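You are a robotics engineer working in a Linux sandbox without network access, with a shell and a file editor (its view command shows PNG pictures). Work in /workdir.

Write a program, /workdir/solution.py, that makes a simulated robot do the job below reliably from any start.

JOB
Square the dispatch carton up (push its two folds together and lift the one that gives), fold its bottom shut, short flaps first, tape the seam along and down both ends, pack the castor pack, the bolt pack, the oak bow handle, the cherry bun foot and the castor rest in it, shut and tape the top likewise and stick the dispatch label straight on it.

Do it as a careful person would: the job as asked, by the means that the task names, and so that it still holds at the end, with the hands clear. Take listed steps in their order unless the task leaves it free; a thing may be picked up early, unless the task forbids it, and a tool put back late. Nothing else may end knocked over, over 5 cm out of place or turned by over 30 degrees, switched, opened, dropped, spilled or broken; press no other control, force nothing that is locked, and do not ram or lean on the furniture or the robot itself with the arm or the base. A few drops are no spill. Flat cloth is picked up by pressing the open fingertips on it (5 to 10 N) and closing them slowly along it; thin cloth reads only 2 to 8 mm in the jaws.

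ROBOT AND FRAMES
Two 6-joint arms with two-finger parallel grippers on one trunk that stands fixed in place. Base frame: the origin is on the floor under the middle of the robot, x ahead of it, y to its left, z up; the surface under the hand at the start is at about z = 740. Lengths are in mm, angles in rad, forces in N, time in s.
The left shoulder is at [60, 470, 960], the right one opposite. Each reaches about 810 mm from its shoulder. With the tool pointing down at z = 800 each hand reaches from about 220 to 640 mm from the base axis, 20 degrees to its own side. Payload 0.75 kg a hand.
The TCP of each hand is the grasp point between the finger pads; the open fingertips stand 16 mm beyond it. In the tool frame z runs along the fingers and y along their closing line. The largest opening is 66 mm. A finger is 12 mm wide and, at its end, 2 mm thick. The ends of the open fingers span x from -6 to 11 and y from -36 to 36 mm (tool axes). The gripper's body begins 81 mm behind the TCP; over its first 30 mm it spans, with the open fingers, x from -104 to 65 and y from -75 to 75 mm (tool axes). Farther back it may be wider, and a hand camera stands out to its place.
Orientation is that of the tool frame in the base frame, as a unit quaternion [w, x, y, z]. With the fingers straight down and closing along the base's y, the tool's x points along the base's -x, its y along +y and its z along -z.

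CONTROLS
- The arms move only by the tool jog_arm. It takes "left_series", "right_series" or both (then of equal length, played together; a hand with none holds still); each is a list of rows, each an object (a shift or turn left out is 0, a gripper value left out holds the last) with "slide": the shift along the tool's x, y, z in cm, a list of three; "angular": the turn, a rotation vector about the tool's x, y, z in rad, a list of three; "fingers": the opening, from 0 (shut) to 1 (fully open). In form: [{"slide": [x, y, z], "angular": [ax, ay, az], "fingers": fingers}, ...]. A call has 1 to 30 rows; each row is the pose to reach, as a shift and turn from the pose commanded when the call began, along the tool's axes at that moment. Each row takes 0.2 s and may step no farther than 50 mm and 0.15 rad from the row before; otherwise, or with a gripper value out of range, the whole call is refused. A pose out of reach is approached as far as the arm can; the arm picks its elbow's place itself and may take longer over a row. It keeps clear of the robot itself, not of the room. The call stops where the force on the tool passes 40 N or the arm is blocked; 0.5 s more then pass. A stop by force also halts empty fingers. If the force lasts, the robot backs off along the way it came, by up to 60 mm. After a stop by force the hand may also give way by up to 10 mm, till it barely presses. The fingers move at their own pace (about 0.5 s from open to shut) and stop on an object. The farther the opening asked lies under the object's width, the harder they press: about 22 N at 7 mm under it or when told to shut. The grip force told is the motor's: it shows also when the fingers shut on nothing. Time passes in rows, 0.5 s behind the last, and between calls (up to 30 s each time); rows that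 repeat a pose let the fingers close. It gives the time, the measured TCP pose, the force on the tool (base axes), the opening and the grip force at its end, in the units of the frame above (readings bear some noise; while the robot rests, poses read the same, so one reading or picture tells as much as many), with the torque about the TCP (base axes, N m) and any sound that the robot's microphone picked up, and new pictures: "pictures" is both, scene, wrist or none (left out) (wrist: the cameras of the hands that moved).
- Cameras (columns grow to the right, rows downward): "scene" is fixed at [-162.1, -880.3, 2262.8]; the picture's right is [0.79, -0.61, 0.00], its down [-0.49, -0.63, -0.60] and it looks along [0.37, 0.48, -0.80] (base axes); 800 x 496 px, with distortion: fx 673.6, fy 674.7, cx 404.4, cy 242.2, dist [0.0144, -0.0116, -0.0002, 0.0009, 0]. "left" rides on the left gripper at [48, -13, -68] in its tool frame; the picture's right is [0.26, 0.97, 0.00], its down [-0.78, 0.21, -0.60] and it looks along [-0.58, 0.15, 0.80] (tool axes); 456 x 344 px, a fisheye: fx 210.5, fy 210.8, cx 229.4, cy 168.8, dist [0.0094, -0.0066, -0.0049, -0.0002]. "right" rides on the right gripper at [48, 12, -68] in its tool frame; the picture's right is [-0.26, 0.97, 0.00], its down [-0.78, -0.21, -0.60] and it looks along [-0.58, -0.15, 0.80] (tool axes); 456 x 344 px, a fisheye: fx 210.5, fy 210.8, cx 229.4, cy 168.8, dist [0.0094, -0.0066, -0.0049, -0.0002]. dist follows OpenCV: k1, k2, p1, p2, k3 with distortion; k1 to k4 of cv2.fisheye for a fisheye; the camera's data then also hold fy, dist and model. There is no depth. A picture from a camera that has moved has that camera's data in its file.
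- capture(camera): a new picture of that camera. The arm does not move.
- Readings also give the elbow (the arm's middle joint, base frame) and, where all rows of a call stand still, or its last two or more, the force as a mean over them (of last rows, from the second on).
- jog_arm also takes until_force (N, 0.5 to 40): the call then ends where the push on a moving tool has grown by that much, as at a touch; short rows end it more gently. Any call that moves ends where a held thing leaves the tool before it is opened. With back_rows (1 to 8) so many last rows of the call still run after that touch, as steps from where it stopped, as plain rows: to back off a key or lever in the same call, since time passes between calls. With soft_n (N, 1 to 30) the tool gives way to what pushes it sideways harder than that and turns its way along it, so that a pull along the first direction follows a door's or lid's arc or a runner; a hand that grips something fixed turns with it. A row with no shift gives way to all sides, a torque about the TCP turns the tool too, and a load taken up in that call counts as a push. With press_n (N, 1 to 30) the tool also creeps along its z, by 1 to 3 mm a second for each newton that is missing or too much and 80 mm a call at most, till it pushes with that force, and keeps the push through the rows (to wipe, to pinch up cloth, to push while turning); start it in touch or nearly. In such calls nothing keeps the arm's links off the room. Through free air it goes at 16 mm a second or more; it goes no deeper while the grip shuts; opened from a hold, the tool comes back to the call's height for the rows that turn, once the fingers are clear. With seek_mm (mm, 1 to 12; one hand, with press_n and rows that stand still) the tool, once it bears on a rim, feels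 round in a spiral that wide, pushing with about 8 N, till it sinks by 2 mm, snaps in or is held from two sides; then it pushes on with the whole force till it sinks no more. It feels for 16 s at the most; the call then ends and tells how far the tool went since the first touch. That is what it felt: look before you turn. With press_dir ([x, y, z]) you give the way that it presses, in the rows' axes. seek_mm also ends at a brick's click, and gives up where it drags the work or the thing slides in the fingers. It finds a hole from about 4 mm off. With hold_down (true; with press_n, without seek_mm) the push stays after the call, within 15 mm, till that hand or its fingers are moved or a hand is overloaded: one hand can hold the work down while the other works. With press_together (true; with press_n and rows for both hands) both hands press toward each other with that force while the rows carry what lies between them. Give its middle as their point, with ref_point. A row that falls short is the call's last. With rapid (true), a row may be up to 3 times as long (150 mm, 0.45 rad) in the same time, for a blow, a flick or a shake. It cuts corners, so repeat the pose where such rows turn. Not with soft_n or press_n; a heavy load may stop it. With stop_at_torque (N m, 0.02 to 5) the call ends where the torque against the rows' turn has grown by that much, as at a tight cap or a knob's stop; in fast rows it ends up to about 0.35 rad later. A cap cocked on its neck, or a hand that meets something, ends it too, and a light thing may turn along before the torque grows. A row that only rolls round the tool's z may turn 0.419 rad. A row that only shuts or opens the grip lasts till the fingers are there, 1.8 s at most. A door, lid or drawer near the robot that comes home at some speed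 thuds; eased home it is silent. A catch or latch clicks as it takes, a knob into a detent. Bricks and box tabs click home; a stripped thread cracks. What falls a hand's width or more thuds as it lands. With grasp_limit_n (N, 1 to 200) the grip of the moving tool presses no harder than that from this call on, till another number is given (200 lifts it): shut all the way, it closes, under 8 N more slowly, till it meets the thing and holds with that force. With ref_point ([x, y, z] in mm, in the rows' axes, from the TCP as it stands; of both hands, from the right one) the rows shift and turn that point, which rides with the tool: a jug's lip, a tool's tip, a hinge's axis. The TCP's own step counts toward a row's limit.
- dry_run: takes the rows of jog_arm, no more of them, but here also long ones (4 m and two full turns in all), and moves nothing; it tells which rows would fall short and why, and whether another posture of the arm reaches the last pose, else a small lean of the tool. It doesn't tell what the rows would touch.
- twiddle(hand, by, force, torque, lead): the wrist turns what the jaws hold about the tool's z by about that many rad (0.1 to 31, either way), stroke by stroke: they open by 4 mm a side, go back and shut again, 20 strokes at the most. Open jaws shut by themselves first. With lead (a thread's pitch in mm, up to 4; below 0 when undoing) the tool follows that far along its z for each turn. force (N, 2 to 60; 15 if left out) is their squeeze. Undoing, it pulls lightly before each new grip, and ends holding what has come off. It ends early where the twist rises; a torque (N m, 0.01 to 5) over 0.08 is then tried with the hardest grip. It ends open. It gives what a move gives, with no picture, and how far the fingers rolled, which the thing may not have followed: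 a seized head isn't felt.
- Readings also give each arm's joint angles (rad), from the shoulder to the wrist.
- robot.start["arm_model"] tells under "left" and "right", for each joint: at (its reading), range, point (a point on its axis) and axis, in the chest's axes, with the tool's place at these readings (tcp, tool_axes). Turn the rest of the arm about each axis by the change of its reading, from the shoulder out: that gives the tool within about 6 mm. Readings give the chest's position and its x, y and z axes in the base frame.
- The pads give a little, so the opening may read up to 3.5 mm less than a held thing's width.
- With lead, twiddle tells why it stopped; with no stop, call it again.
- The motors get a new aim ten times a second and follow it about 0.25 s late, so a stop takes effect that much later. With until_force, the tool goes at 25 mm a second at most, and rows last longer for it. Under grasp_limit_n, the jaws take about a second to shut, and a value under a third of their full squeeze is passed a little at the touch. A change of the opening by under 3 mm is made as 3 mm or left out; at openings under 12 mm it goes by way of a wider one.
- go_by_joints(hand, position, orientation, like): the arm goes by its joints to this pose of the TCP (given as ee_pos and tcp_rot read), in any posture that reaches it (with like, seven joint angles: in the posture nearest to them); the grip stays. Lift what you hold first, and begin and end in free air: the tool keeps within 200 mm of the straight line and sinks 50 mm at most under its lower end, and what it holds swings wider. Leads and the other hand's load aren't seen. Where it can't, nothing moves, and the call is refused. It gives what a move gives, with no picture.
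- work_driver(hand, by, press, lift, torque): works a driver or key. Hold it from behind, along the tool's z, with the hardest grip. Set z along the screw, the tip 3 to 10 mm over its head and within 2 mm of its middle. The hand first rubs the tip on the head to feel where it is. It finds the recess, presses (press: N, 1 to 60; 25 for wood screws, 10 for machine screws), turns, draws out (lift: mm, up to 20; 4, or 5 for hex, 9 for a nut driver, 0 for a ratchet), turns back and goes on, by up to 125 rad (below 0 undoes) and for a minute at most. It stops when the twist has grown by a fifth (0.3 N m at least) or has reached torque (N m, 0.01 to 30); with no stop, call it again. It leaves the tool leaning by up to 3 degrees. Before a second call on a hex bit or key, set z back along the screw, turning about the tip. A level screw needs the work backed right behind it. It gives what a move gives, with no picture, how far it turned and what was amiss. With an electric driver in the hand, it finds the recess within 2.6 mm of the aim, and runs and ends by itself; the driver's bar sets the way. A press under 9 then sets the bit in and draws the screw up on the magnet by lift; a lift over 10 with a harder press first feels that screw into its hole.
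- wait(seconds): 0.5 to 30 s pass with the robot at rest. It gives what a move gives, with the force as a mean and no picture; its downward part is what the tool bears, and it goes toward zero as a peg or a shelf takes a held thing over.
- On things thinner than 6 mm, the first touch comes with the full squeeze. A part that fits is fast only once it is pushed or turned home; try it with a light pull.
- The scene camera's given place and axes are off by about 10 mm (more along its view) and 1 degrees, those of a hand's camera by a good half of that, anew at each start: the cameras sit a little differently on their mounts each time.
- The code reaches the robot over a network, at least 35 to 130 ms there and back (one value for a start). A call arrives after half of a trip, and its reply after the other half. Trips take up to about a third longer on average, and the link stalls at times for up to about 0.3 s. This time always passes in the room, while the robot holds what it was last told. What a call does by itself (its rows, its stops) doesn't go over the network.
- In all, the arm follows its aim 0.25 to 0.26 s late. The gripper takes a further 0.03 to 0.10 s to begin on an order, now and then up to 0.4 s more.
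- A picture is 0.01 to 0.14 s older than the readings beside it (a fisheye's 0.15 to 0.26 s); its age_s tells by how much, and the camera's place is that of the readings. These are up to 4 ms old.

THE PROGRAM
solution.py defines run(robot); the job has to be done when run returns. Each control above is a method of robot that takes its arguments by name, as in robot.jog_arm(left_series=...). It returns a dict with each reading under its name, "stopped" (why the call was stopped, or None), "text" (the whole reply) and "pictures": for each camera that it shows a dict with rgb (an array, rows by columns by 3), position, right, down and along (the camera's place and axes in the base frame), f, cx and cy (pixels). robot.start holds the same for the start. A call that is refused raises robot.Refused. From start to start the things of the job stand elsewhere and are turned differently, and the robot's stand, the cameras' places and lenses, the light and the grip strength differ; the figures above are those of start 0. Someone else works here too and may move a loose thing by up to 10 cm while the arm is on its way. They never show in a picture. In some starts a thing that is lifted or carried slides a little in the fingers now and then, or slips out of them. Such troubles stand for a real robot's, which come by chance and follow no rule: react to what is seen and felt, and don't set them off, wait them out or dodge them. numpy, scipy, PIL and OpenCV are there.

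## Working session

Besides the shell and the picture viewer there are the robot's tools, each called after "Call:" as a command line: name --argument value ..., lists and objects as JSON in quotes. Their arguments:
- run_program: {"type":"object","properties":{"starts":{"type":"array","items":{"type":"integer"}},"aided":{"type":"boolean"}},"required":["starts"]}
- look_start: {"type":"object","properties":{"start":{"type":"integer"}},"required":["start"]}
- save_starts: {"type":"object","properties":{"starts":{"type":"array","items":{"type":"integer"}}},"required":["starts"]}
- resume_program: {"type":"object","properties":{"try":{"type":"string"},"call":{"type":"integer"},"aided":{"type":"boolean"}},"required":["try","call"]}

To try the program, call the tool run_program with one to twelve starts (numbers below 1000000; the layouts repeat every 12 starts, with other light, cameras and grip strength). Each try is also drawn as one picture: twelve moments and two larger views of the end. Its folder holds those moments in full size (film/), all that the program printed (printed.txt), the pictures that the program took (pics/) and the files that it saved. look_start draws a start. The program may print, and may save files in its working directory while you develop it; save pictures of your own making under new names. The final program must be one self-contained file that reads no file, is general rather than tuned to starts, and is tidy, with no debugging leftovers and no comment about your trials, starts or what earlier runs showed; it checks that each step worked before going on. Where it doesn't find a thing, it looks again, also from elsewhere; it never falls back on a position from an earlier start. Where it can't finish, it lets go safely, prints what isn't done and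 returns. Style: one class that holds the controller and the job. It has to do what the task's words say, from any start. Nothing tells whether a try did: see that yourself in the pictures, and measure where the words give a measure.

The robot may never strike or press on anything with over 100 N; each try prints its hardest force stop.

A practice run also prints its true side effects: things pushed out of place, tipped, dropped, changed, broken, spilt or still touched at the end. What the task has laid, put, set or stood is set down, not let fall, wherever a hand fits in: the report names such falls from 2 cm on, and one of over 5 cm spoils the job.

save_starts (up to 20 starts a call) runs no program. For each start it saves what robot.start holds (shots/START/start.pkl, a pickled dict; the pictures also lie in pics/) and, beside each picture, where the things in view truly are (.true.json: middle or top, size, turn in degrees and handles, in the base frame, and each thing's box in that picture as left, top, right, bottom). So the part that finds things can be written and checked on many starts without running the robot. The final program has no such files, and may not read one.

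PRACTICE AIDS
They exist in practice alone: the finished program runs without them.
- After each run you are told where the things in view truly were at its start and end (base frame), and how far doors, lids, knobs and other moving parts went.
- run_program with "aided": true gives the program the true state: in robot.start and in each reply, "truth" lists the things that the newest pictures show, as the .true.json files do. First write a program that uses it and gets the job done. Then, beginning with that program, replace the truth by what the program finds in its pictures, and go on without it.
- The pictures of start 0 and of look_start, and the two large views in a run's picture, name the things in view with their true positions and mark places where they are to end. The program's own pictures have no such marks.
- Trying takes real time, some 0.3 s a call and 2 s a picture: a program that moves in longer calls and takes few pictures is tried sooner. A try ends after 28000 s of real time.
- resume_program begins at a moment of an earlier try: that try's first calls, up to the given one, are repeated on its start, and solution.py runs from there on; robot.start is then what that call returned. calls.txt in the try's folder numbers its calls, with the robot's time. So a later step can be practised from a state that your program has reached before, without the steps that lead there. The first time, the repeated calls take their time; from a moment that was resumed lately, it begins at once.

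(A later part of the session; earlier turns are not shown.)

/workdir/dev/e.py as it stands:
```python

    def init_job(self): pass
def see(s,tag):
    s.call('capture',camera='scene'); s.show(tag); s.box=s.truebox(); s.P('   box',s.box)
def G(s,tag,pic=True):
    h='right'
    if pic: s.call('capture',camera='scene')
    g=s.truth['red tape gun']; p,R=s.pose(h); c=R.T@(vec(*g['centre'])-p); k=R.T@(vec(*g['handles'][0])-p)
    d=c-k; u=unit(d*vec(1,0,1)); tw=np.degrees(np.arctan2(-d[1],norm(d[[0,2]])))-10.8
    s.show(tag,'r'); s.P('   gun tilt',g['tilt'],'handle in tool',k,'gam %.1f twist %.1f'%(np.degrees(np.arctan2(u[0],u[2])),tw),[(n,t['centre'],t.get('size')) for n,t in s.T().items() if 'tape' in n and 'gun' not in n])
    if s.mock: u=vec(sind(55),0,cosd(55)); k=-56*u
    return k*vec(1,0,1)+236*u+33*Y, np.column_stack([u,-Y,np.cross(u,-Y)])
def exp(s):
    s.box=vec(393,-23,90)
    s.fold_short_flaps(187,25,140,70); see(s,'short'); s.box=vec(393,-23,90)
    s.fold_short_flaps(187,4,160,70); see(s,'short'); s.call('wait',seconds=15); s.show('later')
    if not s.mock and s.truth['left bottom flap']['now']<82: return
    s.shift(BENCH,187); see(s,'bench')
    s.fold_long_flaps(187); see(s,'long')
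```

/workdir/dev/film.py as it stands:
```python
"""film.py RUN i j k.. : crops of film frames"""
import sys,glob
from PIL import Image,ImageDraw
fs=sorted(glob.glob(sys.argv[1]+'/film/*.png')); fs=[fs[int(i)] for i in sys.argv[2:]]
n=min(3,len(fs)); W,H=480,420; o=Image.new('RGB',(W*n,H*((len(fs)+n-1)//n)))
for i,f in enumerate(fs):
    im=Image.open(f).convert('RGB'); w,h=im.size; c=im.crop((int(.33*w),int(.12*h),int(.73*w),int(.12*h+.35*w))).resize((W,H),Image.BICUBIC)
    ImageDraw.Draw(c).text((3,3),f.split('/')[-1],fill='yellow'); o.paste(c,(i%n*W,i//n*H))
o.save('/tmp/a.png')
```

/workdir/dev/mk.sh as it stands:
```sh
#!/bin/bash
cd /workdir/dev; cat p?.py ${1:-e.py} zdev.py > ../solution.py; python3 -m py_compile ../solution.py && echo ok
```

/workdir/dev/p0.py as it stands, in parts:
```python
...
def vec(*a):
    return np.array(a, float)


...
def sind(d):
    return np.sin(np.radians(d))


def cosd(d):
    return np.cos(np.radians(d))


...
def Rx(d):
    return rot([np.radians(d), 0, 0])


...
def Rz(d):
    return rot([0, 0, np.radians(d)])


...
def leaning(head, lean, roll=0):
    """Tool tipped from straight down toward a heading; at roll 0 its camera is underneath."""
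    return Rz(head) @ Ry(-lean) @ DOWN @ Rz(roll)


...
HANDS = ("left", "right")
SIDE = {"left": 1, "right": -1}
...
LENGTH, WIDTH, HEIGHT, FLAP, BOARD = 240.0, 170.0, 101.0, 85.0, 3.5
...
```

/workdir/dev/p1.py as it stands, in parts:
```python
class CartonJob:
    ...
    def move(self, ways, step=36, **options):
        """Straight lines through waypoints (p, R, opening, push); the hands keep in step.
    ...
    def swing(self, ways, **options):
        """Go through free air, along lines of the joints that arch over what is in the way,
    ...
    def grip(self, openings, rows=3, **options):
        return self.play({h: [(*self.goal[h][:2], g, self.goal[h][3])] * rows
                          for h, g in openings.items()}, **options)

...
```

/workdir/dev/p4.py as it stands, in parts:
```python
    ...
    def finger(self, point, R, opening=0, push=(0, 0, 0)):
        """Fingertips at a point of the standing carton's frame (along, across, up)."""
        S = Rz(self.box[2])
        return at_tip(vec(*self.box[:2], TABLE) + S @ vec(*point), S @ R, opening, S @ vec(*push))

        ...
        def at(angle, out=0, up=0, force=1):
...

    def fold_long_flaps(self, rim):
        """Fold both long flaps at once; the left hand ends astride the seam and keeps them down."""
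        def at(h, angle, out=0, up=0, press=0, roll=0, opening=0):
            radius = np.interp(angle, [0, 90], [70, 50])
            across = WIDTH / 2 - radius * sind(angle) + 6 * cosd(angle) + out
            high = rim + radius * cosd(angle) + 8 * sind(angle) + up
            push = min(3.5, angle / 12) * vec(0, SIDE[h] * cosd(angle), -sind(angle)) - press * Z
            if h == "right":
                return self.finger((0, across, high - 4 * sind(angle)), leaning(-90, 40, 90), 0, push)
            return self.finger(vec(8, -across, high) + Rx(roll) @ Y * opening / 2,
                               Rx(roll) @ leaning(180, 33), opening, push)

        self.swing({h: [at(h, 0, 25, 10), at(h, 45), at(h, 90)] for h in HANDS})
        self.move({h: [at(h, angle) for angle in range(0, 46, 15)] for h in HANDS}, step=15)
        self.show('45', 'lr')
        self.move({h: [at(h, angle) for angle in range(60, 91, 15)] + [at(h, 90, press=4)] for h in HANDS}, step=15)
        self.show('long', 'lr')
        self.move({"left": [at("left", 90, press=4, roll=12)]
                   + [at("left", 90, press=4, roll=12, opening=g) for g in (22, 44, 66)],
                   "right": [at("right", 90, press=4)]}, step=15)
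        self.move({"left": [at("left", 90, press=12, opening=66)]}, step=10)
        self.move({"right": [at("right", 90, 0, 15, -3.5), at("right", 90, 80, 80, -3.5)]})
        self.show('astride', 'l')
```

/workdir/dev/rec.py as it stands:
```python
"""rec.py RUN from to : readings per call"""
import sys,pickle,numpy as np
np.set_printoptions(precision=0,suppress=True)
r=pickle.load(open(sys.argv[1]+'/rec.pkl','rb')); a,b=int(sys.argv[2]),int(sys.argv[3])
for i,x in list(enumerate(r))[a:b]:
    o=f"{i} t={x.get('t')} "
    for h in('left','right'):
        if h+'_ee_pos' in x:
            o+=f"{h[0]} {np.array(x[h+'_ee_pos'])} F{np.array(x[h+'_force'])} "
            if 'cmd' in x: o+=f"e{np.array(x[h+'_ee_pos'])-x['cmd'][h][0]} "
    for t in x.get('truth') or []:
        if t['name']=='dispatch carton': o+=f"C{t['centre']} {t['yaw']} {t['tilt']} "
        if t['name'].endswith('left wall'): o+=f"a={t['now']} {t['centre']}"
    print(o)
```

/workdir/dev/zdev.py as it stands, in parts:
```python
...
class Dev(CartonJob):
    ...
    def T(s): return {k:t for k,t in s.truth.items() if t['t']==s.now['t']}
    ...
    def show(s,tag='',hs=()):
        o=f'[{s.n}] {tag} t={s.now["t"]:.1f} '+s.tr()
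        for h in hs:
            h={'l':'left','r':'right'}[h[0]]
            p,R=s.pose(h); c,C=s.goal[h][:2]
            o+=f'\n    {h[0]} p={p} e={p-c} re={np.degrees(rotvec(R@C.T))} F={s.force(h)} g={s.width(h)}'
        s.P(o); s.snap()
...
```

Call:
resume_program --try "045_start6" --call 45 --aided true

```text
start 6: the program ran to its end; ended at 196 s after 25 calls; force stops 0; side effects: spares carton front bottom is still touched; picture: runs/046_start6/film.png
truly, at the start (base frame, mm): dispatch carton middle [490.0, 40.0, 742.0], turned -90.0 degrees; castor pack middle [709.0, 243.0, 757.0], turned -111.0 degrees; dispatch carton inside top [445.0, 40.0, 828.0], turned -90.0 degrees; bolt pack middle [554.0, 308.0, 755.0], turned 55.0 degrees; oak bow handle middle [440.0, 267.0, 755.0], turned -149.0 degrees; cherry bun foot middle [407.0, 397.0, 759.0], turned -148.0 degrees; castor rest middle [327.0, 278.0, 749.0], turned -41.0 degrees; dispatch label middle [575.0, -490.0, 815.0], turned -90.0 degrees; dispatch carton back bottom flap middle [396.0, -130.0, 752.0], turned to 0.0 degrees (shut 90.0, open 0.0); dispatch carton front bottom flap middle [396.0, 40.0, 742.0], turned to 0.0 degrees (shut 90.0, open 0.0); dispatch carton left bottom flap middle [400.0, 75.0, 749.0], turned to 0.0 degrees (shut 90.0, open 0.0); dispatch carton back wall middle [490.0, -130.0, 752.0], turned to 178.0 degrees (shut 90.0, open 0.0); dispatch carton left wall middle [490.0, 75.0, 749.0], turned to 2.0 degrees (shut 90.0, open 0.0); dispatch carton left top flap middle [580.0, 75.0, 749.0], turned to 0.0 degrees (shut 90.0, open 0.0); dispatch carton back top flap middle [584.0, -130.0, 752.0], turned to 0.0 degrees (shut 90.0, open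 0.0); dispatch carton front top flap middle [584.0, 40.0, 742.0], turned to 0.0 degrees (shut 90.0, open 0.0)
truly, at the end (base frame, mm): dispatch carton middle [388.0, -147.0, 876.0], turned -45.0 degrees; castor pack middle [709.0, 243.0, 757.0], turned -111.0 degrees; dispatch carton inside top [443.0, -91.0, 934.0], turned -45.0 degrees; bolt pack middle [554.0, 308.0, 755.0], turned 55.0 degrees; oak bow handle middle [440.0, 267.0, 755.0], turned -149.0 degrees; cherry bun foot middle [407.0, 397.0, 759.0], turned -148.0 degrees; castor rest middle [327.0, 278.0, 749.0], turned -41.0 degrees; dispatch label middle [575.0, -490.0, 815.0], turned -90.0 degrees; dispatch carton front bottom flap middle [374.0, -160.0, 968.0], turned to -5.8 degrees (shut 90.0, open 0.0); dispatch carton left bottom flap middle [388.0, -39.0, 936.0], turned to 88.6 degrees (shut 90.0, open 0.0); dispatch carton right bottom flap middle [502.0, -147.0, 938.0], turned to 88.7 degrees (shut 90.0, open 0.0); dispatch carton back bottom flap middle [503.0, -39.0, 996.0], turned to -0.8 degrees (shut 90.0, open 0.0); dispatch carton left wall middle [364.0, -3.0, 889.0], turned to 87.7 degrees (shut 90.0, open 0.0); dispatch carton back wall middle [513.0, -29.0, 903.0], turned to 92.3 degrees (shut 90.0, open 0.0); dispatch carton right wall middle [537.0, -174.0, 891.0], turned to 87.7 degrees (shut 90.0, open 0.0); dispatch carton front top flap middle [396.0, -140.0, 783.0], turned to -5.3 degrees (shut 90.0, open 0.0)
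truly, parts that move: dispatch carton back bottom flap turns from 90 (shut) to 0 (open) degrees: 0 at the start, -0.8 to 0 on the way, -0.8 at the end; dispatch carton front bottom flap turns from 90 (shut) to 0 (open) degrees: 0 at the start, -12.7 to 1.7 on the way, -5.8 at the end; dispatch carton left bottom flap turns from 90 (shut) to 0 (open) degrees: 0 at the start, 0 to 147.2 on the way, 88.6 at the end; dispatch carton back wall turns from 90 (shut) to 0 (open) degrees: 178 at the start, 92.1 to 178 on the way, 92.3 at the end; dispatch carton left wall turns from 90 (shut) to 0 (open) degrees: 2 at the start, 2 to 87.9 on the way, 87.7 at the end; dispatch carton left top flap turns from 90 (shut) to 0 (open) degrees: 0 at the start, 0 to 0 on the way, -0 at the end; dispatch carton back top flap turns from 90 (shut) to 0 (open) degrees: 0 at the start, 0 to 0.6 on the way, 0.6 at the end; dispatch carton front top flap turns from 90 (shut) to 0 (open) degrees: 0 at the start, -6.4 to 1.1 on the way, -5.3 at the end
```

```bash
cd /workdir; cat $(dev/L)/log.txt
```

```text
resumed 45 0.8
[48] 140 t=137.0 C[307, -23, 876] y-90 t90 a=87.9 lbo=136 rbo=136 
    l p=[395.2  66.  906.4] e=[2.2 0.3 0.8] re=[ 0.  -0.   0.2] F=[-0.4 -0.7  3. ] g=0.0
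    r p=[ 395.4 -110.8  906. ] e=[2.4 0.9 0.5] re=[ 0.3 -0.2 -0.2] F=[-1.  1.  3.] g=0.0
[50] short t=139.8 C[306, -23, 876] y-90 t90 a=87.9 lbo=82 rbo=82 
   box [392.5 -25.5  90. ]
[53] 140 t=149.6 C[305, -23, 876] y-90 t90 a=87.9 lbo=147 rbo=147 
    l p=[392.8  69.8 900.2] e=[-0.2 -6.   4.3] re=[-0.8 -0.6 -0.1] F=[-1.  -2.6  3. ] g=0.0
    r p=[ 393.  -115.3  901.3] e=[-0.   6.5  5.3] re=[ 0.8 -0.8  0.2] F=[-0.3  3.8  3.4] g=0.0
[55] short t=152.6 C[304, -23, 876] y-90 t90 a=87.9 lbo=89 rbo=89 
   box [391.  -25.5  90. ]
[56] later t=168.3 C[304, -23, 876] y-90 t90 a=87.9 lbo=89 rbo=89 
[59] squeeze t=175.1 C[307, -26, 876] y-90 t90 a=87.7 lbo=89 rbo=89 
    l p=[395.  114.3 901.2] e=[4.  1.  0.5] re=[0.1 0.1 0.6] F=[-0.9 10.8  1.3] g=0.0
    r p=[ 393.8 -165.5  900.6] e=[ 2.8 -1.2 -0.1] re=[ 0.3  0.1 -0.6] F=[ -2.7 -11.3   1.1] g=0.0
[60] turned t=177.9 C[362, -186, 882] y-40 t89 a=87.7 lbo=89 rbo=89 
    l p=[319.2 -15.9 907.5] e=[-1.2  0.2 -1.3] re=[ 0.2 -0.2 -0.5] F=[-7.6  7.9  0. ] g=0.0
    r p=[ 522.8 -207.2  907.4] e=[ 3.1 -3.2 -1.3] re=[-0.1 -0.2 -0.5] F=[ 3.7 -6.4 -0.3] g=0.0
[61] down t=178.7 C[362, -188, 877] y-39 t90 a=87.7 lbo=89 rbo=89 
    l p=[319.5 -16.4 900.5] e=[-0.9 -0.4 -0.3] re=[ 0.4 -0.   0.1] F=[-7.3  7.9  2.1] g=0.0
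    r p=[ 523.9 -207.2  902.1] e=[ 4.3 -3.2  1.4] re=[-0.1 -0.3 -0.4] F=[ 2.5 -6.6  1.5] g=0.0
[63] bench t=180.6 C[362, -187, 876] y-40 t90 a=87.7 lbo=89 rbo=89 
   box [ 417.9 -120.4  140. ]
[65] 45 t=189.0 C[383, -142, 876] y-51 t90 a=87.7 lbo=89 rbo=89 
    l p=[422.4 -82.1 980.2] e=[-12.8  -8.4  -8.3] re=[ 0.6  0.7 -1.2] F=[-2.2  4.7 -1.7] g=0.0
    r p=[ 381.4 -162.6  982. ] e=[ 0.2  1.5 -2.5] re=[-0.   0.4  0.2] F=[-1.6 -2.1 -0.3] g=0.0
[66] long t=190.8 C[392, -138, 876] y-50 t90 a=87.7 lbo=89 rbo=89 
    l p=[422.4 -89.4 958.4] e=[-5.2 -6.6 10. ] re=[-1.7 -0.1 -0.3] F=[-1.9  1.2 15.8] g=0.0
    r p=[ 385.  -158.   929.4] e=[ -3.8  -3.  -13.8] re=[-1.1  1.4  0. ] F=[0.2 0.1 0.8] g=0.0
[69] astride t=195.7 C[388, -147, 876] y-44 t81 a=87.7 fbo=-6 ft=-5 lbo=89 rbo=89 
    l p=[ 404.2 -111.6  952.8] e=[-2.2 -3.6  4.3] re=[-1.8  0.8  1.2] F=[-0.5 -1.4 17.6] g=65.3
[70] long t=195.7 C[388, -147, 876] y-44 t81 a=87.7 fbo=-6 ft=-5 lbo=89 rbo=89 
   box [450.5 -88.  136. ]
real 90 s, sim 196 s
```

```bash
cd /workdir; ls runs/046_start6/film; python3 dev/rec.py runs/046_start6 17 22 2>&1 | cut -c1-250 | head -20; python3 dev/film.py runs/046_start6 7 8 9 10 11 && echo ok
```

```text
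00_88s.png
01_94s.png
02_104s.png
03_137s.png
04_140s.png
05_150s.png
06_153s.png
07_168s.png
08_178s.png
09_191s.png
10_196s.png
11_196s.png
17 t=None C[362.0, -187.0, 876.0] -40.0 90 a=87.7 [327.0, -45.0, 876.0]
18 t=186.8 l [ 478.  -37. 1030.] F[-4.  5. -1.] e[ -6.  -3. -12.] r [ 342. -220. 1014.] F[ 0. -1.  2.] e[ 1. -1. -4.] C[373.0, -152.0, 877.0] -51.0 90 a=87.7 [365.0, -5.0, 876.0]
19 t=189.0 l [420. -97. 986.] F[-2.  5. -2.] e[  2.   2. -14.] r [ 385. -166.  979.] F[-2. -2. -0.] e[ -3.  -5. -10.] C[383.0, -142.0, 876.0] -51.0 90 a=87.7 [375.0, 4.0, 876.0]
20 t=190.8 l [ 418. -105.  964.] F[-2.  1. 16.] e[-2. -7. 19.] r [ 388. -160.  926.] F[0. 0. 1.] e[ 1. -2. -4.] C[392.0, -138.0, 876.0] -50.0 90 a=87.7 [383.0, 9.0, 876.0]
21 t=192.6 l [ 414. -111.  950.] F[-2.  8.  4.] e[11. 10. -7.] r [ 388. -161.  924.] F[-1. -2.  1.] e[-0. -2. -5.] C[391.0, -144.0, 876.0] -48.0 90 a=87.7 [377.0, 2.0, 877.0]
ok
```

View /tmp/a.png

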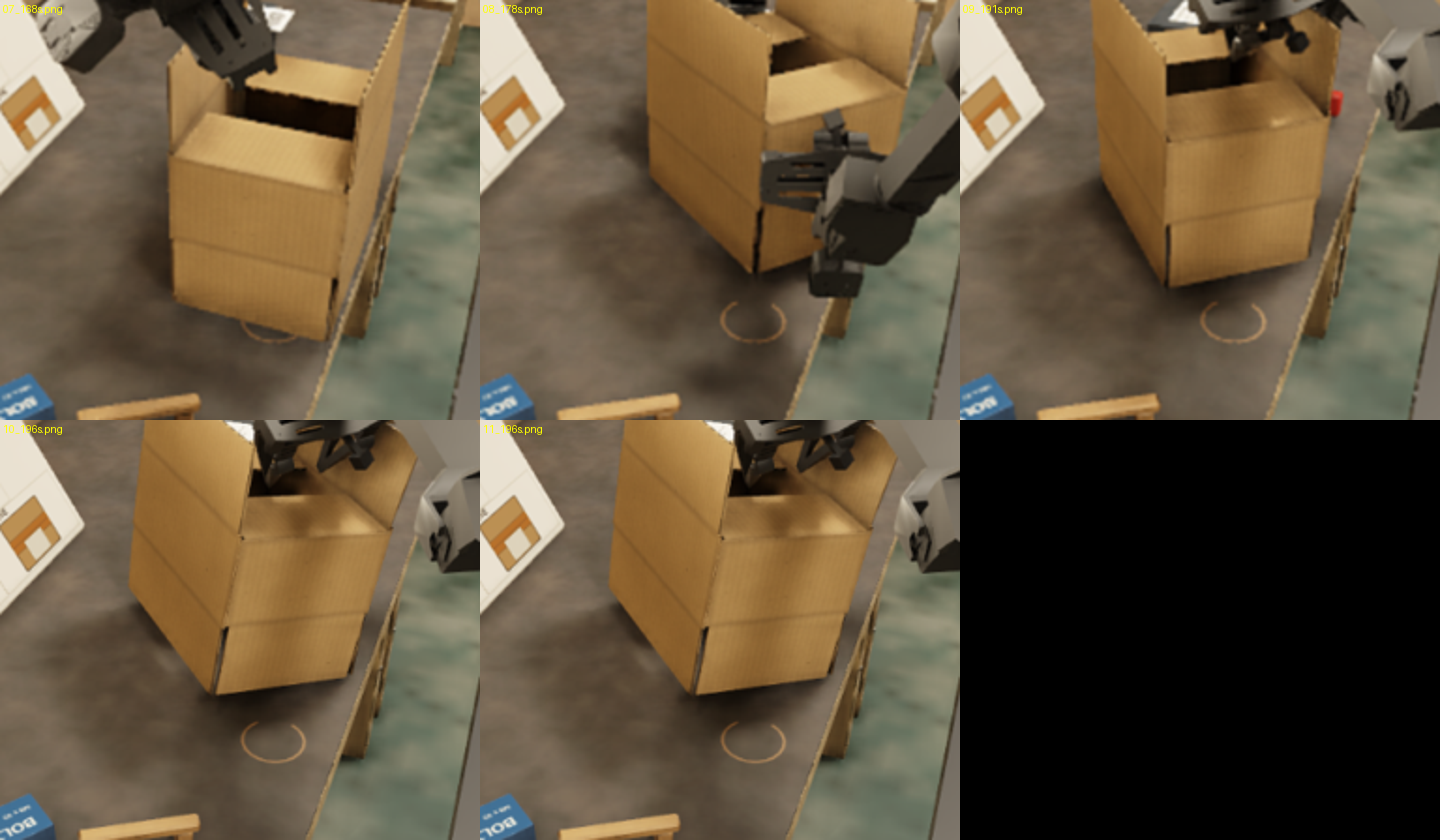

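```bash
cd /workdir; python3 - <<'E'
p='dev/p4.py'; s=open(p).read()
s=s.replace("""[at(h, 0, 25, 10), at(h, 45), at(h, 90)] for h in HANDS})
""","""[at(h, 0, 25, 55), at(h, 45), at(h, 90)] for h in HANDS})
        self.move({h: [at(h, 0, 20)] for h in HANDS})
        self.show('ready', 'lr')
""")
open(p,'w').write(s)
p='/workdir/dev/e.py'; s=open(p).read()
s=s[:s.index("def exp")]+'''def exp(s):
    see(s,'bench')
    s.fold_long_flaps(187); see(s,'long')
    if not s.mock and s.truth['back bottom flap']['now']<80: return
    h='right'; g=s.truth['red tape gun']; C=Rz(g['yaw']); c=vec(*g['centre'][:2],767); p=c+C@vec(-38,-18,0); R=leaning(g['yaw'],20,180)
    s.swing({h:[(p+130*Z-30*X,R,50),(p,R)]}); s.move({h:[(p+40*Z-14*X,R),(p,R)]},step=20)
    s.grip({h:0},4); s.load[h]=(5.5,R.T@(C@vec(55,20,0)))
    s.move({h:[(p+30*Z,R)]},step=8)
    s.move({h:[(p+vec(0,-30,200),R)]},step=15); G(s,'200')
'''
open(p,'w').write(s)
E
dev/mk.sh; python3 dev/mock.py runs/046_start6 63
```

```text
ok
real 0 s, sim 213 s
```

Call:
resume_program --try "046_start6" --call 63 --aided true

```text
start 6: the program ran to its end; ended at 199 s after 10 calls; force stops 0; side effects: spares carton back bottom is still touched; spares carton front bottom is still touched; picture: runs/047_start6/film.png
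truly, at the start (base frame, mm): dispatch carton middle [490.0, 40.0, 742.0], turned -90.0 degrees; castor pack middle [709.0, 243.0, 757.0], turned -111.0 degrees; dispatch carton inside top [445.0, 40.0, 828.0], turned -90.0 degrees; bolt pack middle [554.0, 308.0, 755.0], turned 55.0 degrees; oak bow handle middle [440.0, 267.0, 755.0], turned -149.0 degrees; cherry bun foot middle [407.0, 397.0, 759.0], turned -148.0 degrees; castor rest middle [327.0, 278.0, 749.0], turned -41.0 degrees; dispatch label middle [575.0, -490.0, 815.0], turned -90.0 degrees; dispatch carton back bottom flap middle [396.0, -130.0, 752.0], turned to 0.0 degrees (shut 90.0, open 0.0); dispatch carton front bottom flap middle [396.0, 40.0, 742.0], turned to 0.0 degrees (shut 90.0, open 0.0); dispatch carton left bottom flap middle [400.0, 75.0, 749.0], turned to 0.0 degrees (shut 90.0, open 0.0); dispatch carton back wall middle [490.0, -130.0, 752.0], turned to 178.0 degrees (shut 90.0, open 0.0); dispatch carton left wall middle [490.0, 75.0, 749.0], turned to 2.0 degrees (shut 90.0, open 0.0); dispatch carton left top flap middle [580.0, 75.0, 749.0], turned to 0.0 degrees (shut 90.0, open 0.0); dispatch carton back top flap middle [584.0, -130.0, 752.0], turned to 0.0 degrees (shut 90.0, open 0.0); dispatch carton front top flap middle [584.0, 40.0, 742.0], turned to 0.0 degrees (shut 90.0, open 0.0)
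truly, at the end (base frame, mm): dispatch carton middle [407.0, -148.0, 876.0], turned -41.0 degrees; castor pack middle [709.0, 243.0, 757.0], turned -111.0 degrees; dispatch carton inside top [461.0, -87.0, 930.0], turned -41.0 degrees; bolt pack middle [554.0, 308.0, 755.0], turned 55.0 degrees; oak bow handle middle [440.0, 267.0, 755.0], turned -149.0 degrees; cherry bun foot middle [407.0, 397.0, 759.0], turned -148.0 degrees; castor rest middle [327.0, 278.0, 749.0], turned -41.0 degrees; dispatch label middle [575.0, -490.0, 815.0], turned -90.0 degrees; dispatch carton front bottom flap middle [392.0, -166.0, 966.0], turned to -18.5 degrees (shut 90.0, open 0.0); dispatch carton left bottom flap middle [402.0, -36.0, 933.0], turned to 88.6 degrees (shut 90.0, open 0.0); dispatch carton back bottom flap middle [497.0, -49.0, 973.0], turned to 43.6 degrees (shut 90.0, open 0.0); dispatch carton right bottom flap middle [521.0, -139.0, 933.0], turned to 88.7 degrees (shut 90.0, open 0.0); dispatch carton left wall middle [373.0, -4.0, 885.0], turned to 89.1 degrees (shut 90.0, open 0.0); dispatch carton back wall middle [523.0, -20.0, 894.0], turned to 90.9 degrees (shut 90.0, open 0.0); dispatch carton right wall middle [557.0, -164.0, 885.0], turned to 89.1 degrees (shut 90.0, open 0.0); dispatch carton front top flap middle [412.0, -143.0, 783.0], turned to -4.1 degrees (shut 90.0, open 0.0)
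truly, parts that move: dispatch carton back bottom flap turns from 90 (shut) to 0 (open) degrees: 0 at the start, 0 to 77.3 on the way, 43.6 at the end; dispatch carton front bottom flap turns from 90 (shut) to 0 (open) degrees: 0 at the start, -20.7 to 14.2 on the way, -18.5 at the end; dispatch carton left bottom flap turns from 90 (shut) to 0 (open) degrees: 0 at the start, 0 to 147.2 on the way, 88.6 at the end; dispatch carton back wall turns from 90 (shut) to 0 (open) degrees: 178 at the start, 89.2 to 178 on the way, 90.9 at the end; dispatch carton left wall turns from 90 (shut) to 0 (open) degrees: 2 at the start, 2 to 90.8 on the way, 89.1 at the end; dispatch carton left top flap turns from 90 (shut) to 0 (open) degrees: 0 at the start, 0 to 0 on the way, -0 at the end; dispatch carton back top flap turns from 90 (shut) to 0 (open) degrees: 0 at the start, 0 to 0.6 on the way, 0.6 at the end; dispatch carton front top flap turns from 90 (shut) to 0 (open) degrees: 0 at the start, -5.3 to 1.2 on the way, -4.1 at the end
```

```bash
cd /workdir; cat $(dev/L)/log.txt
```

```text
resumed 63 0.7
[64] bench t=180.7 C[362, -187, 876] y-40 t90 a=87.7 lbo=89 rbo=89 
   box [ 417.9 -120.4  140. ]
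[67] ready t=190.2 C[362, -187, 876] y-40 t90 a=87.7 lbo=89 rbo=89 
    l p=[ 478.3  -25.4 1000.9] e=[ 1.8 -0.8 -9.5] re=[1.  0.8 0. ] F=[ 4.4 -5.2  0.7] g=0.0
    r p=[ 339.7 -212.4 1007.1] e=[-0.3  0.9 -2.2] re=[-0.2  0.1  0.2] F=[-0.4  0.7  1.4] g=0.0
[68] 45 t=192.4 C[383, -167, 877] y-40 t90 a=87.7 babo=44 fbo=14 lbo=89 rbo=89 
    l p=[453.3 -61.6 991.2] e=[18.1 12.1  2.7] re=[ 0.1 -1.   1.6] F=[5.1 2.2 3.7] g=0.0
    r p=[ 379.5 -166.8  980.1] e=[-1.7 -2.7 -4.4] re=[-0.6  0.6 -0.3] F=[-6.5 -7.5  2.4] g=0.0
[69] long t=194.0 C[398, -148, 876] y-40 t90 a=88 babo=75 fbo=-3 ft=-3 lbo=89 rbo=89 
    l p=[425.2 -81.5 936.2] e=[ -2.4   1.3 -12.3] re=[0.9 0.3 0.2] F=[ 0.9 -1.5  4.9] g=0.0
    r p=[ 387.  -157.8  937.3] e=[-1.8 -2.7 -5.9] re=[-0.3  0.5 -0.4] F=[-0.1 -1.6  8. ] g=0.0
[72] astride t=198.9 C[407, -148, 876] y-41 t84 a=89 babo=44 fbo=-18 ft=-4 lbo=89 rbo=89 
    l p=[ 407.5 -109.4  947.8] e=[ 1.1 -1.3 -0.6] re=[-1.   1.4  1.3] F=[ 0.5 -0.7 15.8] g=65.6
[73] long t=198.9 C[407, -148, 876] y-41 t84 a=89.1 babo=44 fbo=-18 ft=-4 lbo=89 rbo=89 
   box [465. -84. 139.]
real 19 s, sim 199 s
```

```bash
cd /workdir; python3 - <<'E'
p='dev/p4.py'; s=open(p).read()
a=s.index("    def fold_long_flaps")
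s=s[:a]+'''    def fold_long_flaps(self, rim):
        """The right hand holds the carton by one long flap while the left folds the other; then
        it folds its own. The left hand ends astride the seam and keeps both down."""
        def at(h, angle, out=0, up=0, press=0, roll=0, opening=0):
            radius = np.interp(angle, [0, 30, 90], [62, 68, 50])
            across = WIDTH / 2 - radius * sind(angle) + 6 * cosd(angle) + out
            high = rim + radius * cosd(angle) + 8 * sind(angle) + up
            push = min(3.5, angle / 12) * vec(0, SIDE[h] * cosd(angle), -sind(angle)) - press * Z
            if h == "right":
                return self.finger((-15, across, high - 4 * sind(angle)), leaning(-90, 35, 90), 0, push)
            return self.finger(vec(20, -across, high) + Rx(roll) @ Y * opening / 2,
                               Rx(roll) @ leaning(180, 33), opening, push)

        def hold(up, opening):
            return self.finger((-25, WIDTH / 2 + 2, rim + 58 + up), leaning(0, 0, 180), opening)

        self.swing({"left": [at("left", 0, 25, 65), at("left", 90)], "right": [hold(70, 50), at("right", 90)]})
        self.move({"left": [at("left", 0, 20, 5)], "right": [hold(0, 50)]})
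        self.grip({"right": 0}, 4)
        self.show('ready', 'lr')
        for angles in ((0, 15), (30,), (45,), (60, 75, 90)):
            self.move({"left": [at("left", angle) for angle in angles]}, step=15)
            self.show(angles, 'lr')
        self.move({"left": [at("left", 90, press=9)], "right": [hold(0, 30)]}, step=15)
        self.move({"right": [hold(45, 30), at("right", 0, 30, 45), at("right", 0, 20)]})
        for angles in ((0, 15), (30,), (45,), (60, 75, 90)):
            self.move({"right": [at("right", angle) for angle in angles]}, step=15)
            self.show(angles, 'r')
        self.move({"left": [at("left", 90, press=4, roll=12)]
                   + [at("left", 90, press=4, roll=12, opening=g) for g in (22, 44, 66)],
                   "right": [at("right", 90, press=4)]}, step=15)
        self.move({"left": [at("left", 90, press=12, opening=66)]}, step=10)
        self.move({"right": [at("right", 90, 0, 15, -3.5), at("right", 90, 80, 80, -3.5)]})
        self.show('astride', 'l')
'''
open(p,'w').write(s)
E
dev/mk.sh; python3 dev/mock.py runs/046_start6 63;  grep mock /tmp/mock/log.txt | cut -c1-120 | sed -n '1,4p;8,12p'
```

```text
ok
real 0 s, sim 224 s
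  mock 66 l:[51, 37, 39, -6, 71, 11] m22 r:[41, 13, 70, 0, 96, 81] m30
  mock 67 l:[51, 35, 54, -7, 58, 13] m35 r:[41, 14, 84, 0, 83, 81] m43
  mock 68 r:[41, 14, 84, 0, 83, 81] m43
  mock 69 l:[55, 37, 50, -9, 60, 18] m33
  mock 73 l:[59, 41, 55, -13, 53, 24] m29 r:[41, 14, 84, 0, 83, 81] m43
  mock 74 r:[38, -12, 121, 12, 37, 70] m57
  mock 75 r:[39, -5, 114, 10, 37, 73] m64
  mock 76 r:[40, -2, 111, 10, 37, 74] m67
  mock 77 r:[40, 1, 110, 10, 35, 74] m68
```

```bash
cd /workdir && ls dev && wc -l dev/*.py && cat dev/e.py && cat dev/p4.py
```

```text
L
core.py
e.py
e1.py
e_full.py
film.py
fit1.py
fit2.py
fitk.py
lib.py
mk.sh
mock.py
mont.py
p0.py
p1.py
p2.py
p3.py
p4.py
rec.py
resume.txt
scan.py
zdev.py
  173 dev/core.py
   21 dev/e.py
   20 dev/e1.py
   17 dev/e_full.py
    9 dev/film.py
   52 dev/fit1.py
   36 dev/fit2.py
   26 dev/fitk.py
    9 dev/lib.py
   44 dev/mock.py
   13 dev/mont.py
  281 dev/p0.py
  226 dev/p1.py
  119 dev/p2.py
   71 dev/p3.py
  121 dev/p4.py
   14 dev/rec.py
   27 dev/scan.py
   65 dev/zdev.py
 1344 total

    def init_job(self): pass
def see(s,tag):
    s.call('capture',camera='scene'); s.show(tag); s.box=s.truebox(); s.P('   box',s.box)
def G(s,tag,pic=True):
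    h='right'
    if pic: s.call('capture',camera='scene')
    g=s.truth['red tape gun']; p,R=s.pose(h); c=R.T@(vec(*g['centre'])-p); k=R.T@(vec(*g['handles'][0])-p)
    d=c-k; u=unit(d*vec(1,0,1)); tw=np.degrees(np.arctan2(-d[1],norm(d[[0,2]])))-10.8
    s.show(tag,'r'); s.P('   gun tilt',g['tilt'],'handle in tool',k,'gam %.1f twist %.1f'%(np.degrees(np.arctan2(u[0],u[2])),tw),[(n,t['centre'],t.get('size')) for n,t in s.T().items() if 'tape' in n and 'gun' not in n])
    if s.mock: u=vec(sind(55),0,cosd(55)); k=-56*u
    return k*vec(1,0,1)+236*u+33*Y, np.column_stack([u,-Y,np.cross(u,-Y)])
def exp(s):
    see(s,'bench')
    s.fold_long_flaps(187); see(s,'long')
    if not s.mock and s.truth['back bottom flap']['now']<80: return
    h='right'; g=s.truth['red tape gun']; C=Rz(g['yaw']); c=vec(*g['centre'][:2],767); p=c+C@vec(-38,-18,0); R=leaning(g['yaw'],20,180)
    s.swing({h:[(p+130*Z-30*X,R,50),(p,R)]}); s.move({h:[(p+40*Z-14*X,R),(p,R)]},step=20)
    s.grip({h:0},4); s.load[h]=(5.5,R.T@(C@vec(55,20,0)))
    s.move({h:[(p+30*Z,R)]},step=8)
    s.move({h:[(p+vec(0,-30,200),R)]},step=15); G(s,'200')

    # ------------------------------------------------------------ carrying the carton

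    def both(self, *ways, **options):
        """Move through waypoints that are each given for the same hands."""
        return self.move({h: [w[h] for w in ways] for h in ways[0]}, **options)

    def carry(self, stages, spot, opening, force=7):
        """Press both hands on the end walls, at a spot (across, up), and take the carton through
        stages (middle, heading, roll about the seam)."""
        def hand(h, spin, stage, force=0, out=0, up=0):
            middle, head, roll = stage
            a, b, c = (Rz(head) @ Rx(roll)).T
            inward = -SIDE[h] * a
            tilt = 8
            R = axes(inward * cosd(tilt) + c * sind(tilt), spin * np.cross(c, inward))
            if not opening:
                R = Rz(min(0, 110 - head)) @ R
            tip = middle - inward * (LENGTH / 2 + 3 + out) + spot[0] * b + spot[1] * c + up * Z
            return at_tip(tip, R, opening, force * inward)

        def route(h, spin):
            return [hand(h, spin, stages[0], out=35, up=50)] + [hand(h, spin, stage) for stage in stages]

        def merit(h, spin):
            lowest = min((p + HAND_OUTLINE @ R.T)[:, 2].min() for p, R, *_ in route(h, spin))
            return self.posture(h, route(h, spin))[0] + min(0, lowest - TABLE - 55) / 100

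        def hands(stage, **how):
            return {h: hand(h, spins[h], stage, **how) for h in HANDS}

        spins = {h: max((1, -1), key=lambda spin: merit(h, spin)) for h in HANDS}
        self.swing({h: route(h, spins[h]) for h in HANDS})
        self.both(hands(stages[0], out=20))
        self.both(hands(stages[0]), hands(stages[0], force=force), step=10)
        self.show('squeeze', 'lr')
        self.both(*[hands(stage, force=force) for stage in stages[1:-1]], step=25)
        self.show('turned', 'lr')
        self.both(hands(stages[-1], force=force), step=8)
        self.show('down', 'lr')
        self.box = vec(*stages[-1][0][:2], stages[-1][1])
        self.both(hands(stages[-1]), hands(stages[-1], out=15), hands(stages[-1], out=30, up=40), step=15)

    def blend(self, place, k, height):
        """Middle and heading of the carton a part of the way to another place."""
        x, y, head = self.box + k * (place - self.box)
        return vec(x, y, TABLE + height), head

    def stand_up(self):
        """Stand the lying tube on its top flaps."""
        stages = [(*self.blend(MIDDLE, k, WIDTH / 2 + up), 90) for k, up in ((0, 0), (0, 30), (0.7, 100))]
        stages += [(*self.blend(MIDDLE, 1, 185), roll) for roll in range(105, 181, 15)]
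        stages += [(*self.blend(MIDDLE, 1, REACH + up), 180) for up in (15, -1)]
        self.carry(stages, (52, 0), 44)
        self.bulk = vec(LENGTH / 2, WIDTH / 2, 2 * REACH)

    def shift(self, place, rim):
        """Slide the standing carton to another place."""
        stages = [(*self.blend(place, k, rim - HEIGHT / 2 + up), 180)
                  for k, up in ((0, 0), (0, 8), (0.33, 8), (0.67, 8), (1, 8), (1, 0))]
        self.carry(stages, (0, -22), 0)

    # ------------------------------------------------------------ flaps

    def finger(self, point, R, opening=0, push=(0, 0, 0)):
        """Fingertips at a point of the standing carton's frame (along, across, up)."""
        S = Rz(self.box[2])
        return at_tip(vec(*self.box[:2], TABLE) + S @ vec(*point), S @ R, opening, S @ vec(*push))

    def fold_short_flaps(self, rim, seconds, far=140, first=0):
        """Take both short flaps well past level, so that they spring back to it."""
        def at(angle, out=0, up=0, force=1):
            radius = np.interp(angle, [0, 90], [60, 48])
            along = LENGTH / 2 - radius * sind(angle) + 6 * cosd(angle) + out
            high = rim - 4 + radius * cosd(angle) + 6 * sind(angle) + up
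            push = force * min(3.5, angle / 14)
            lean = np.interp(angle, [0, 90, 140, 160], [42, 32, 15, 3])
            return {h: self.finger((SIDE[h] * along, 0, high), leaning(90 + 90 * SIDE[h], lean, -135 * SIDE[h]), 0,
                                   (-SIDE[h] * push * cosd(angle), 0, -push * sind(angle))) for h in HANDS}

        ways = [at(first, 35, first / 2)] + [at(angle) for angle in range(first, far + 1, 10)]
        self.swing({h: [w[h] for w in ways] for h in HANDS})
        self.both(*ways[1:], step=15)
        self.call("wait", seconds=seconds)
        self.show('140', 'lr')
        self.both(at(115, force=0.5), at(90, 0, 10, 0), at(90, 20, 35, 0), at(90, 90, 110, 0), step=25)

    def fold_long_flaps(self, rim):
        """The right hand holds the carton by one long flap while the left folds the other; then
        it folds its own. The left hand ends astride the seam and keeps both down."""
        def at(h, angle, out=0, up=0, press=0, roll=0, opening=0):
            radius = np.interp(angle, [0, 30, 90], [62, 68, 50])
            across = WIDTH / 2 - radius * sind(angle) + 6 * cosd(angle) + out
            high = rim + radius * cosd(angle) + 8 * sind(angle) + up
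            push = min(3.5, angle / 12) * vec(0, SIDE[h] * cosd(angle), -sind(angle)) - press * Z
            if h == "right":
                return self.finger((-15, across, high - 4 * sind(angle)), leaning(-90, 35, 90), 0, push)
            return self.finger(vec(20, -across, high) + Rx(roll) @ Y * opening / 2,
                               Rx(roll) @ leaning(180, 33), opening, push)

        def hold(up, opening):
            return self.finger((-25, WIDTH / 2 + 2, rim + 58 + up), leaning(0, 0, 180), opening)

        self.swing({"left": [at("left", 0, 25, 65), at("left", 90)], "right": [hold(70, 50), at("right", 90)]})
        self.move({"left": [at("left", 0, 20, 5)], "right": [hold(0, 50)]})
        self.grip({"right": 0}, 4)
        self.show('ready', 'lr')
        for angles in ((0, 15), (30,), (45,), (60, 75, 90)):
            self.move({"left": [at("left", angle) for angle in angles]}, step=15)
            self.show(angles, 'lr')
        self.move({"left": [at("left", 90, press=9)], "right": [hold(0, 30)]}, step=15)
        self.move({"right": [hold(45, 30), at("right", 0, 30, 45), at("right", 0, 20)]})
        for angles in ((0, 15), (30,), (45,), (60, 75, 90)):
            self.move({"right": [at("right", angle) for angle in angles]}, step=15)
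            self.show(angles, 'r')
        self.move({"left": [at("left", 90, press=4, roll=12)]
                   + [at("left", 90, press=4, roll=12, opening=g) for g in (22, 44, 66)],
                   "right": [at("right", 90, press=4)]}, step=15)
        self.move({"left": [at("left", 90, press=12, opening=66)]}, step=10)
        self.move({"right": [at("right", 90, 0, 15, -3.5), at("right", 90, 80, 80, -3.5)]})
        self.show('astride', 'l')
```

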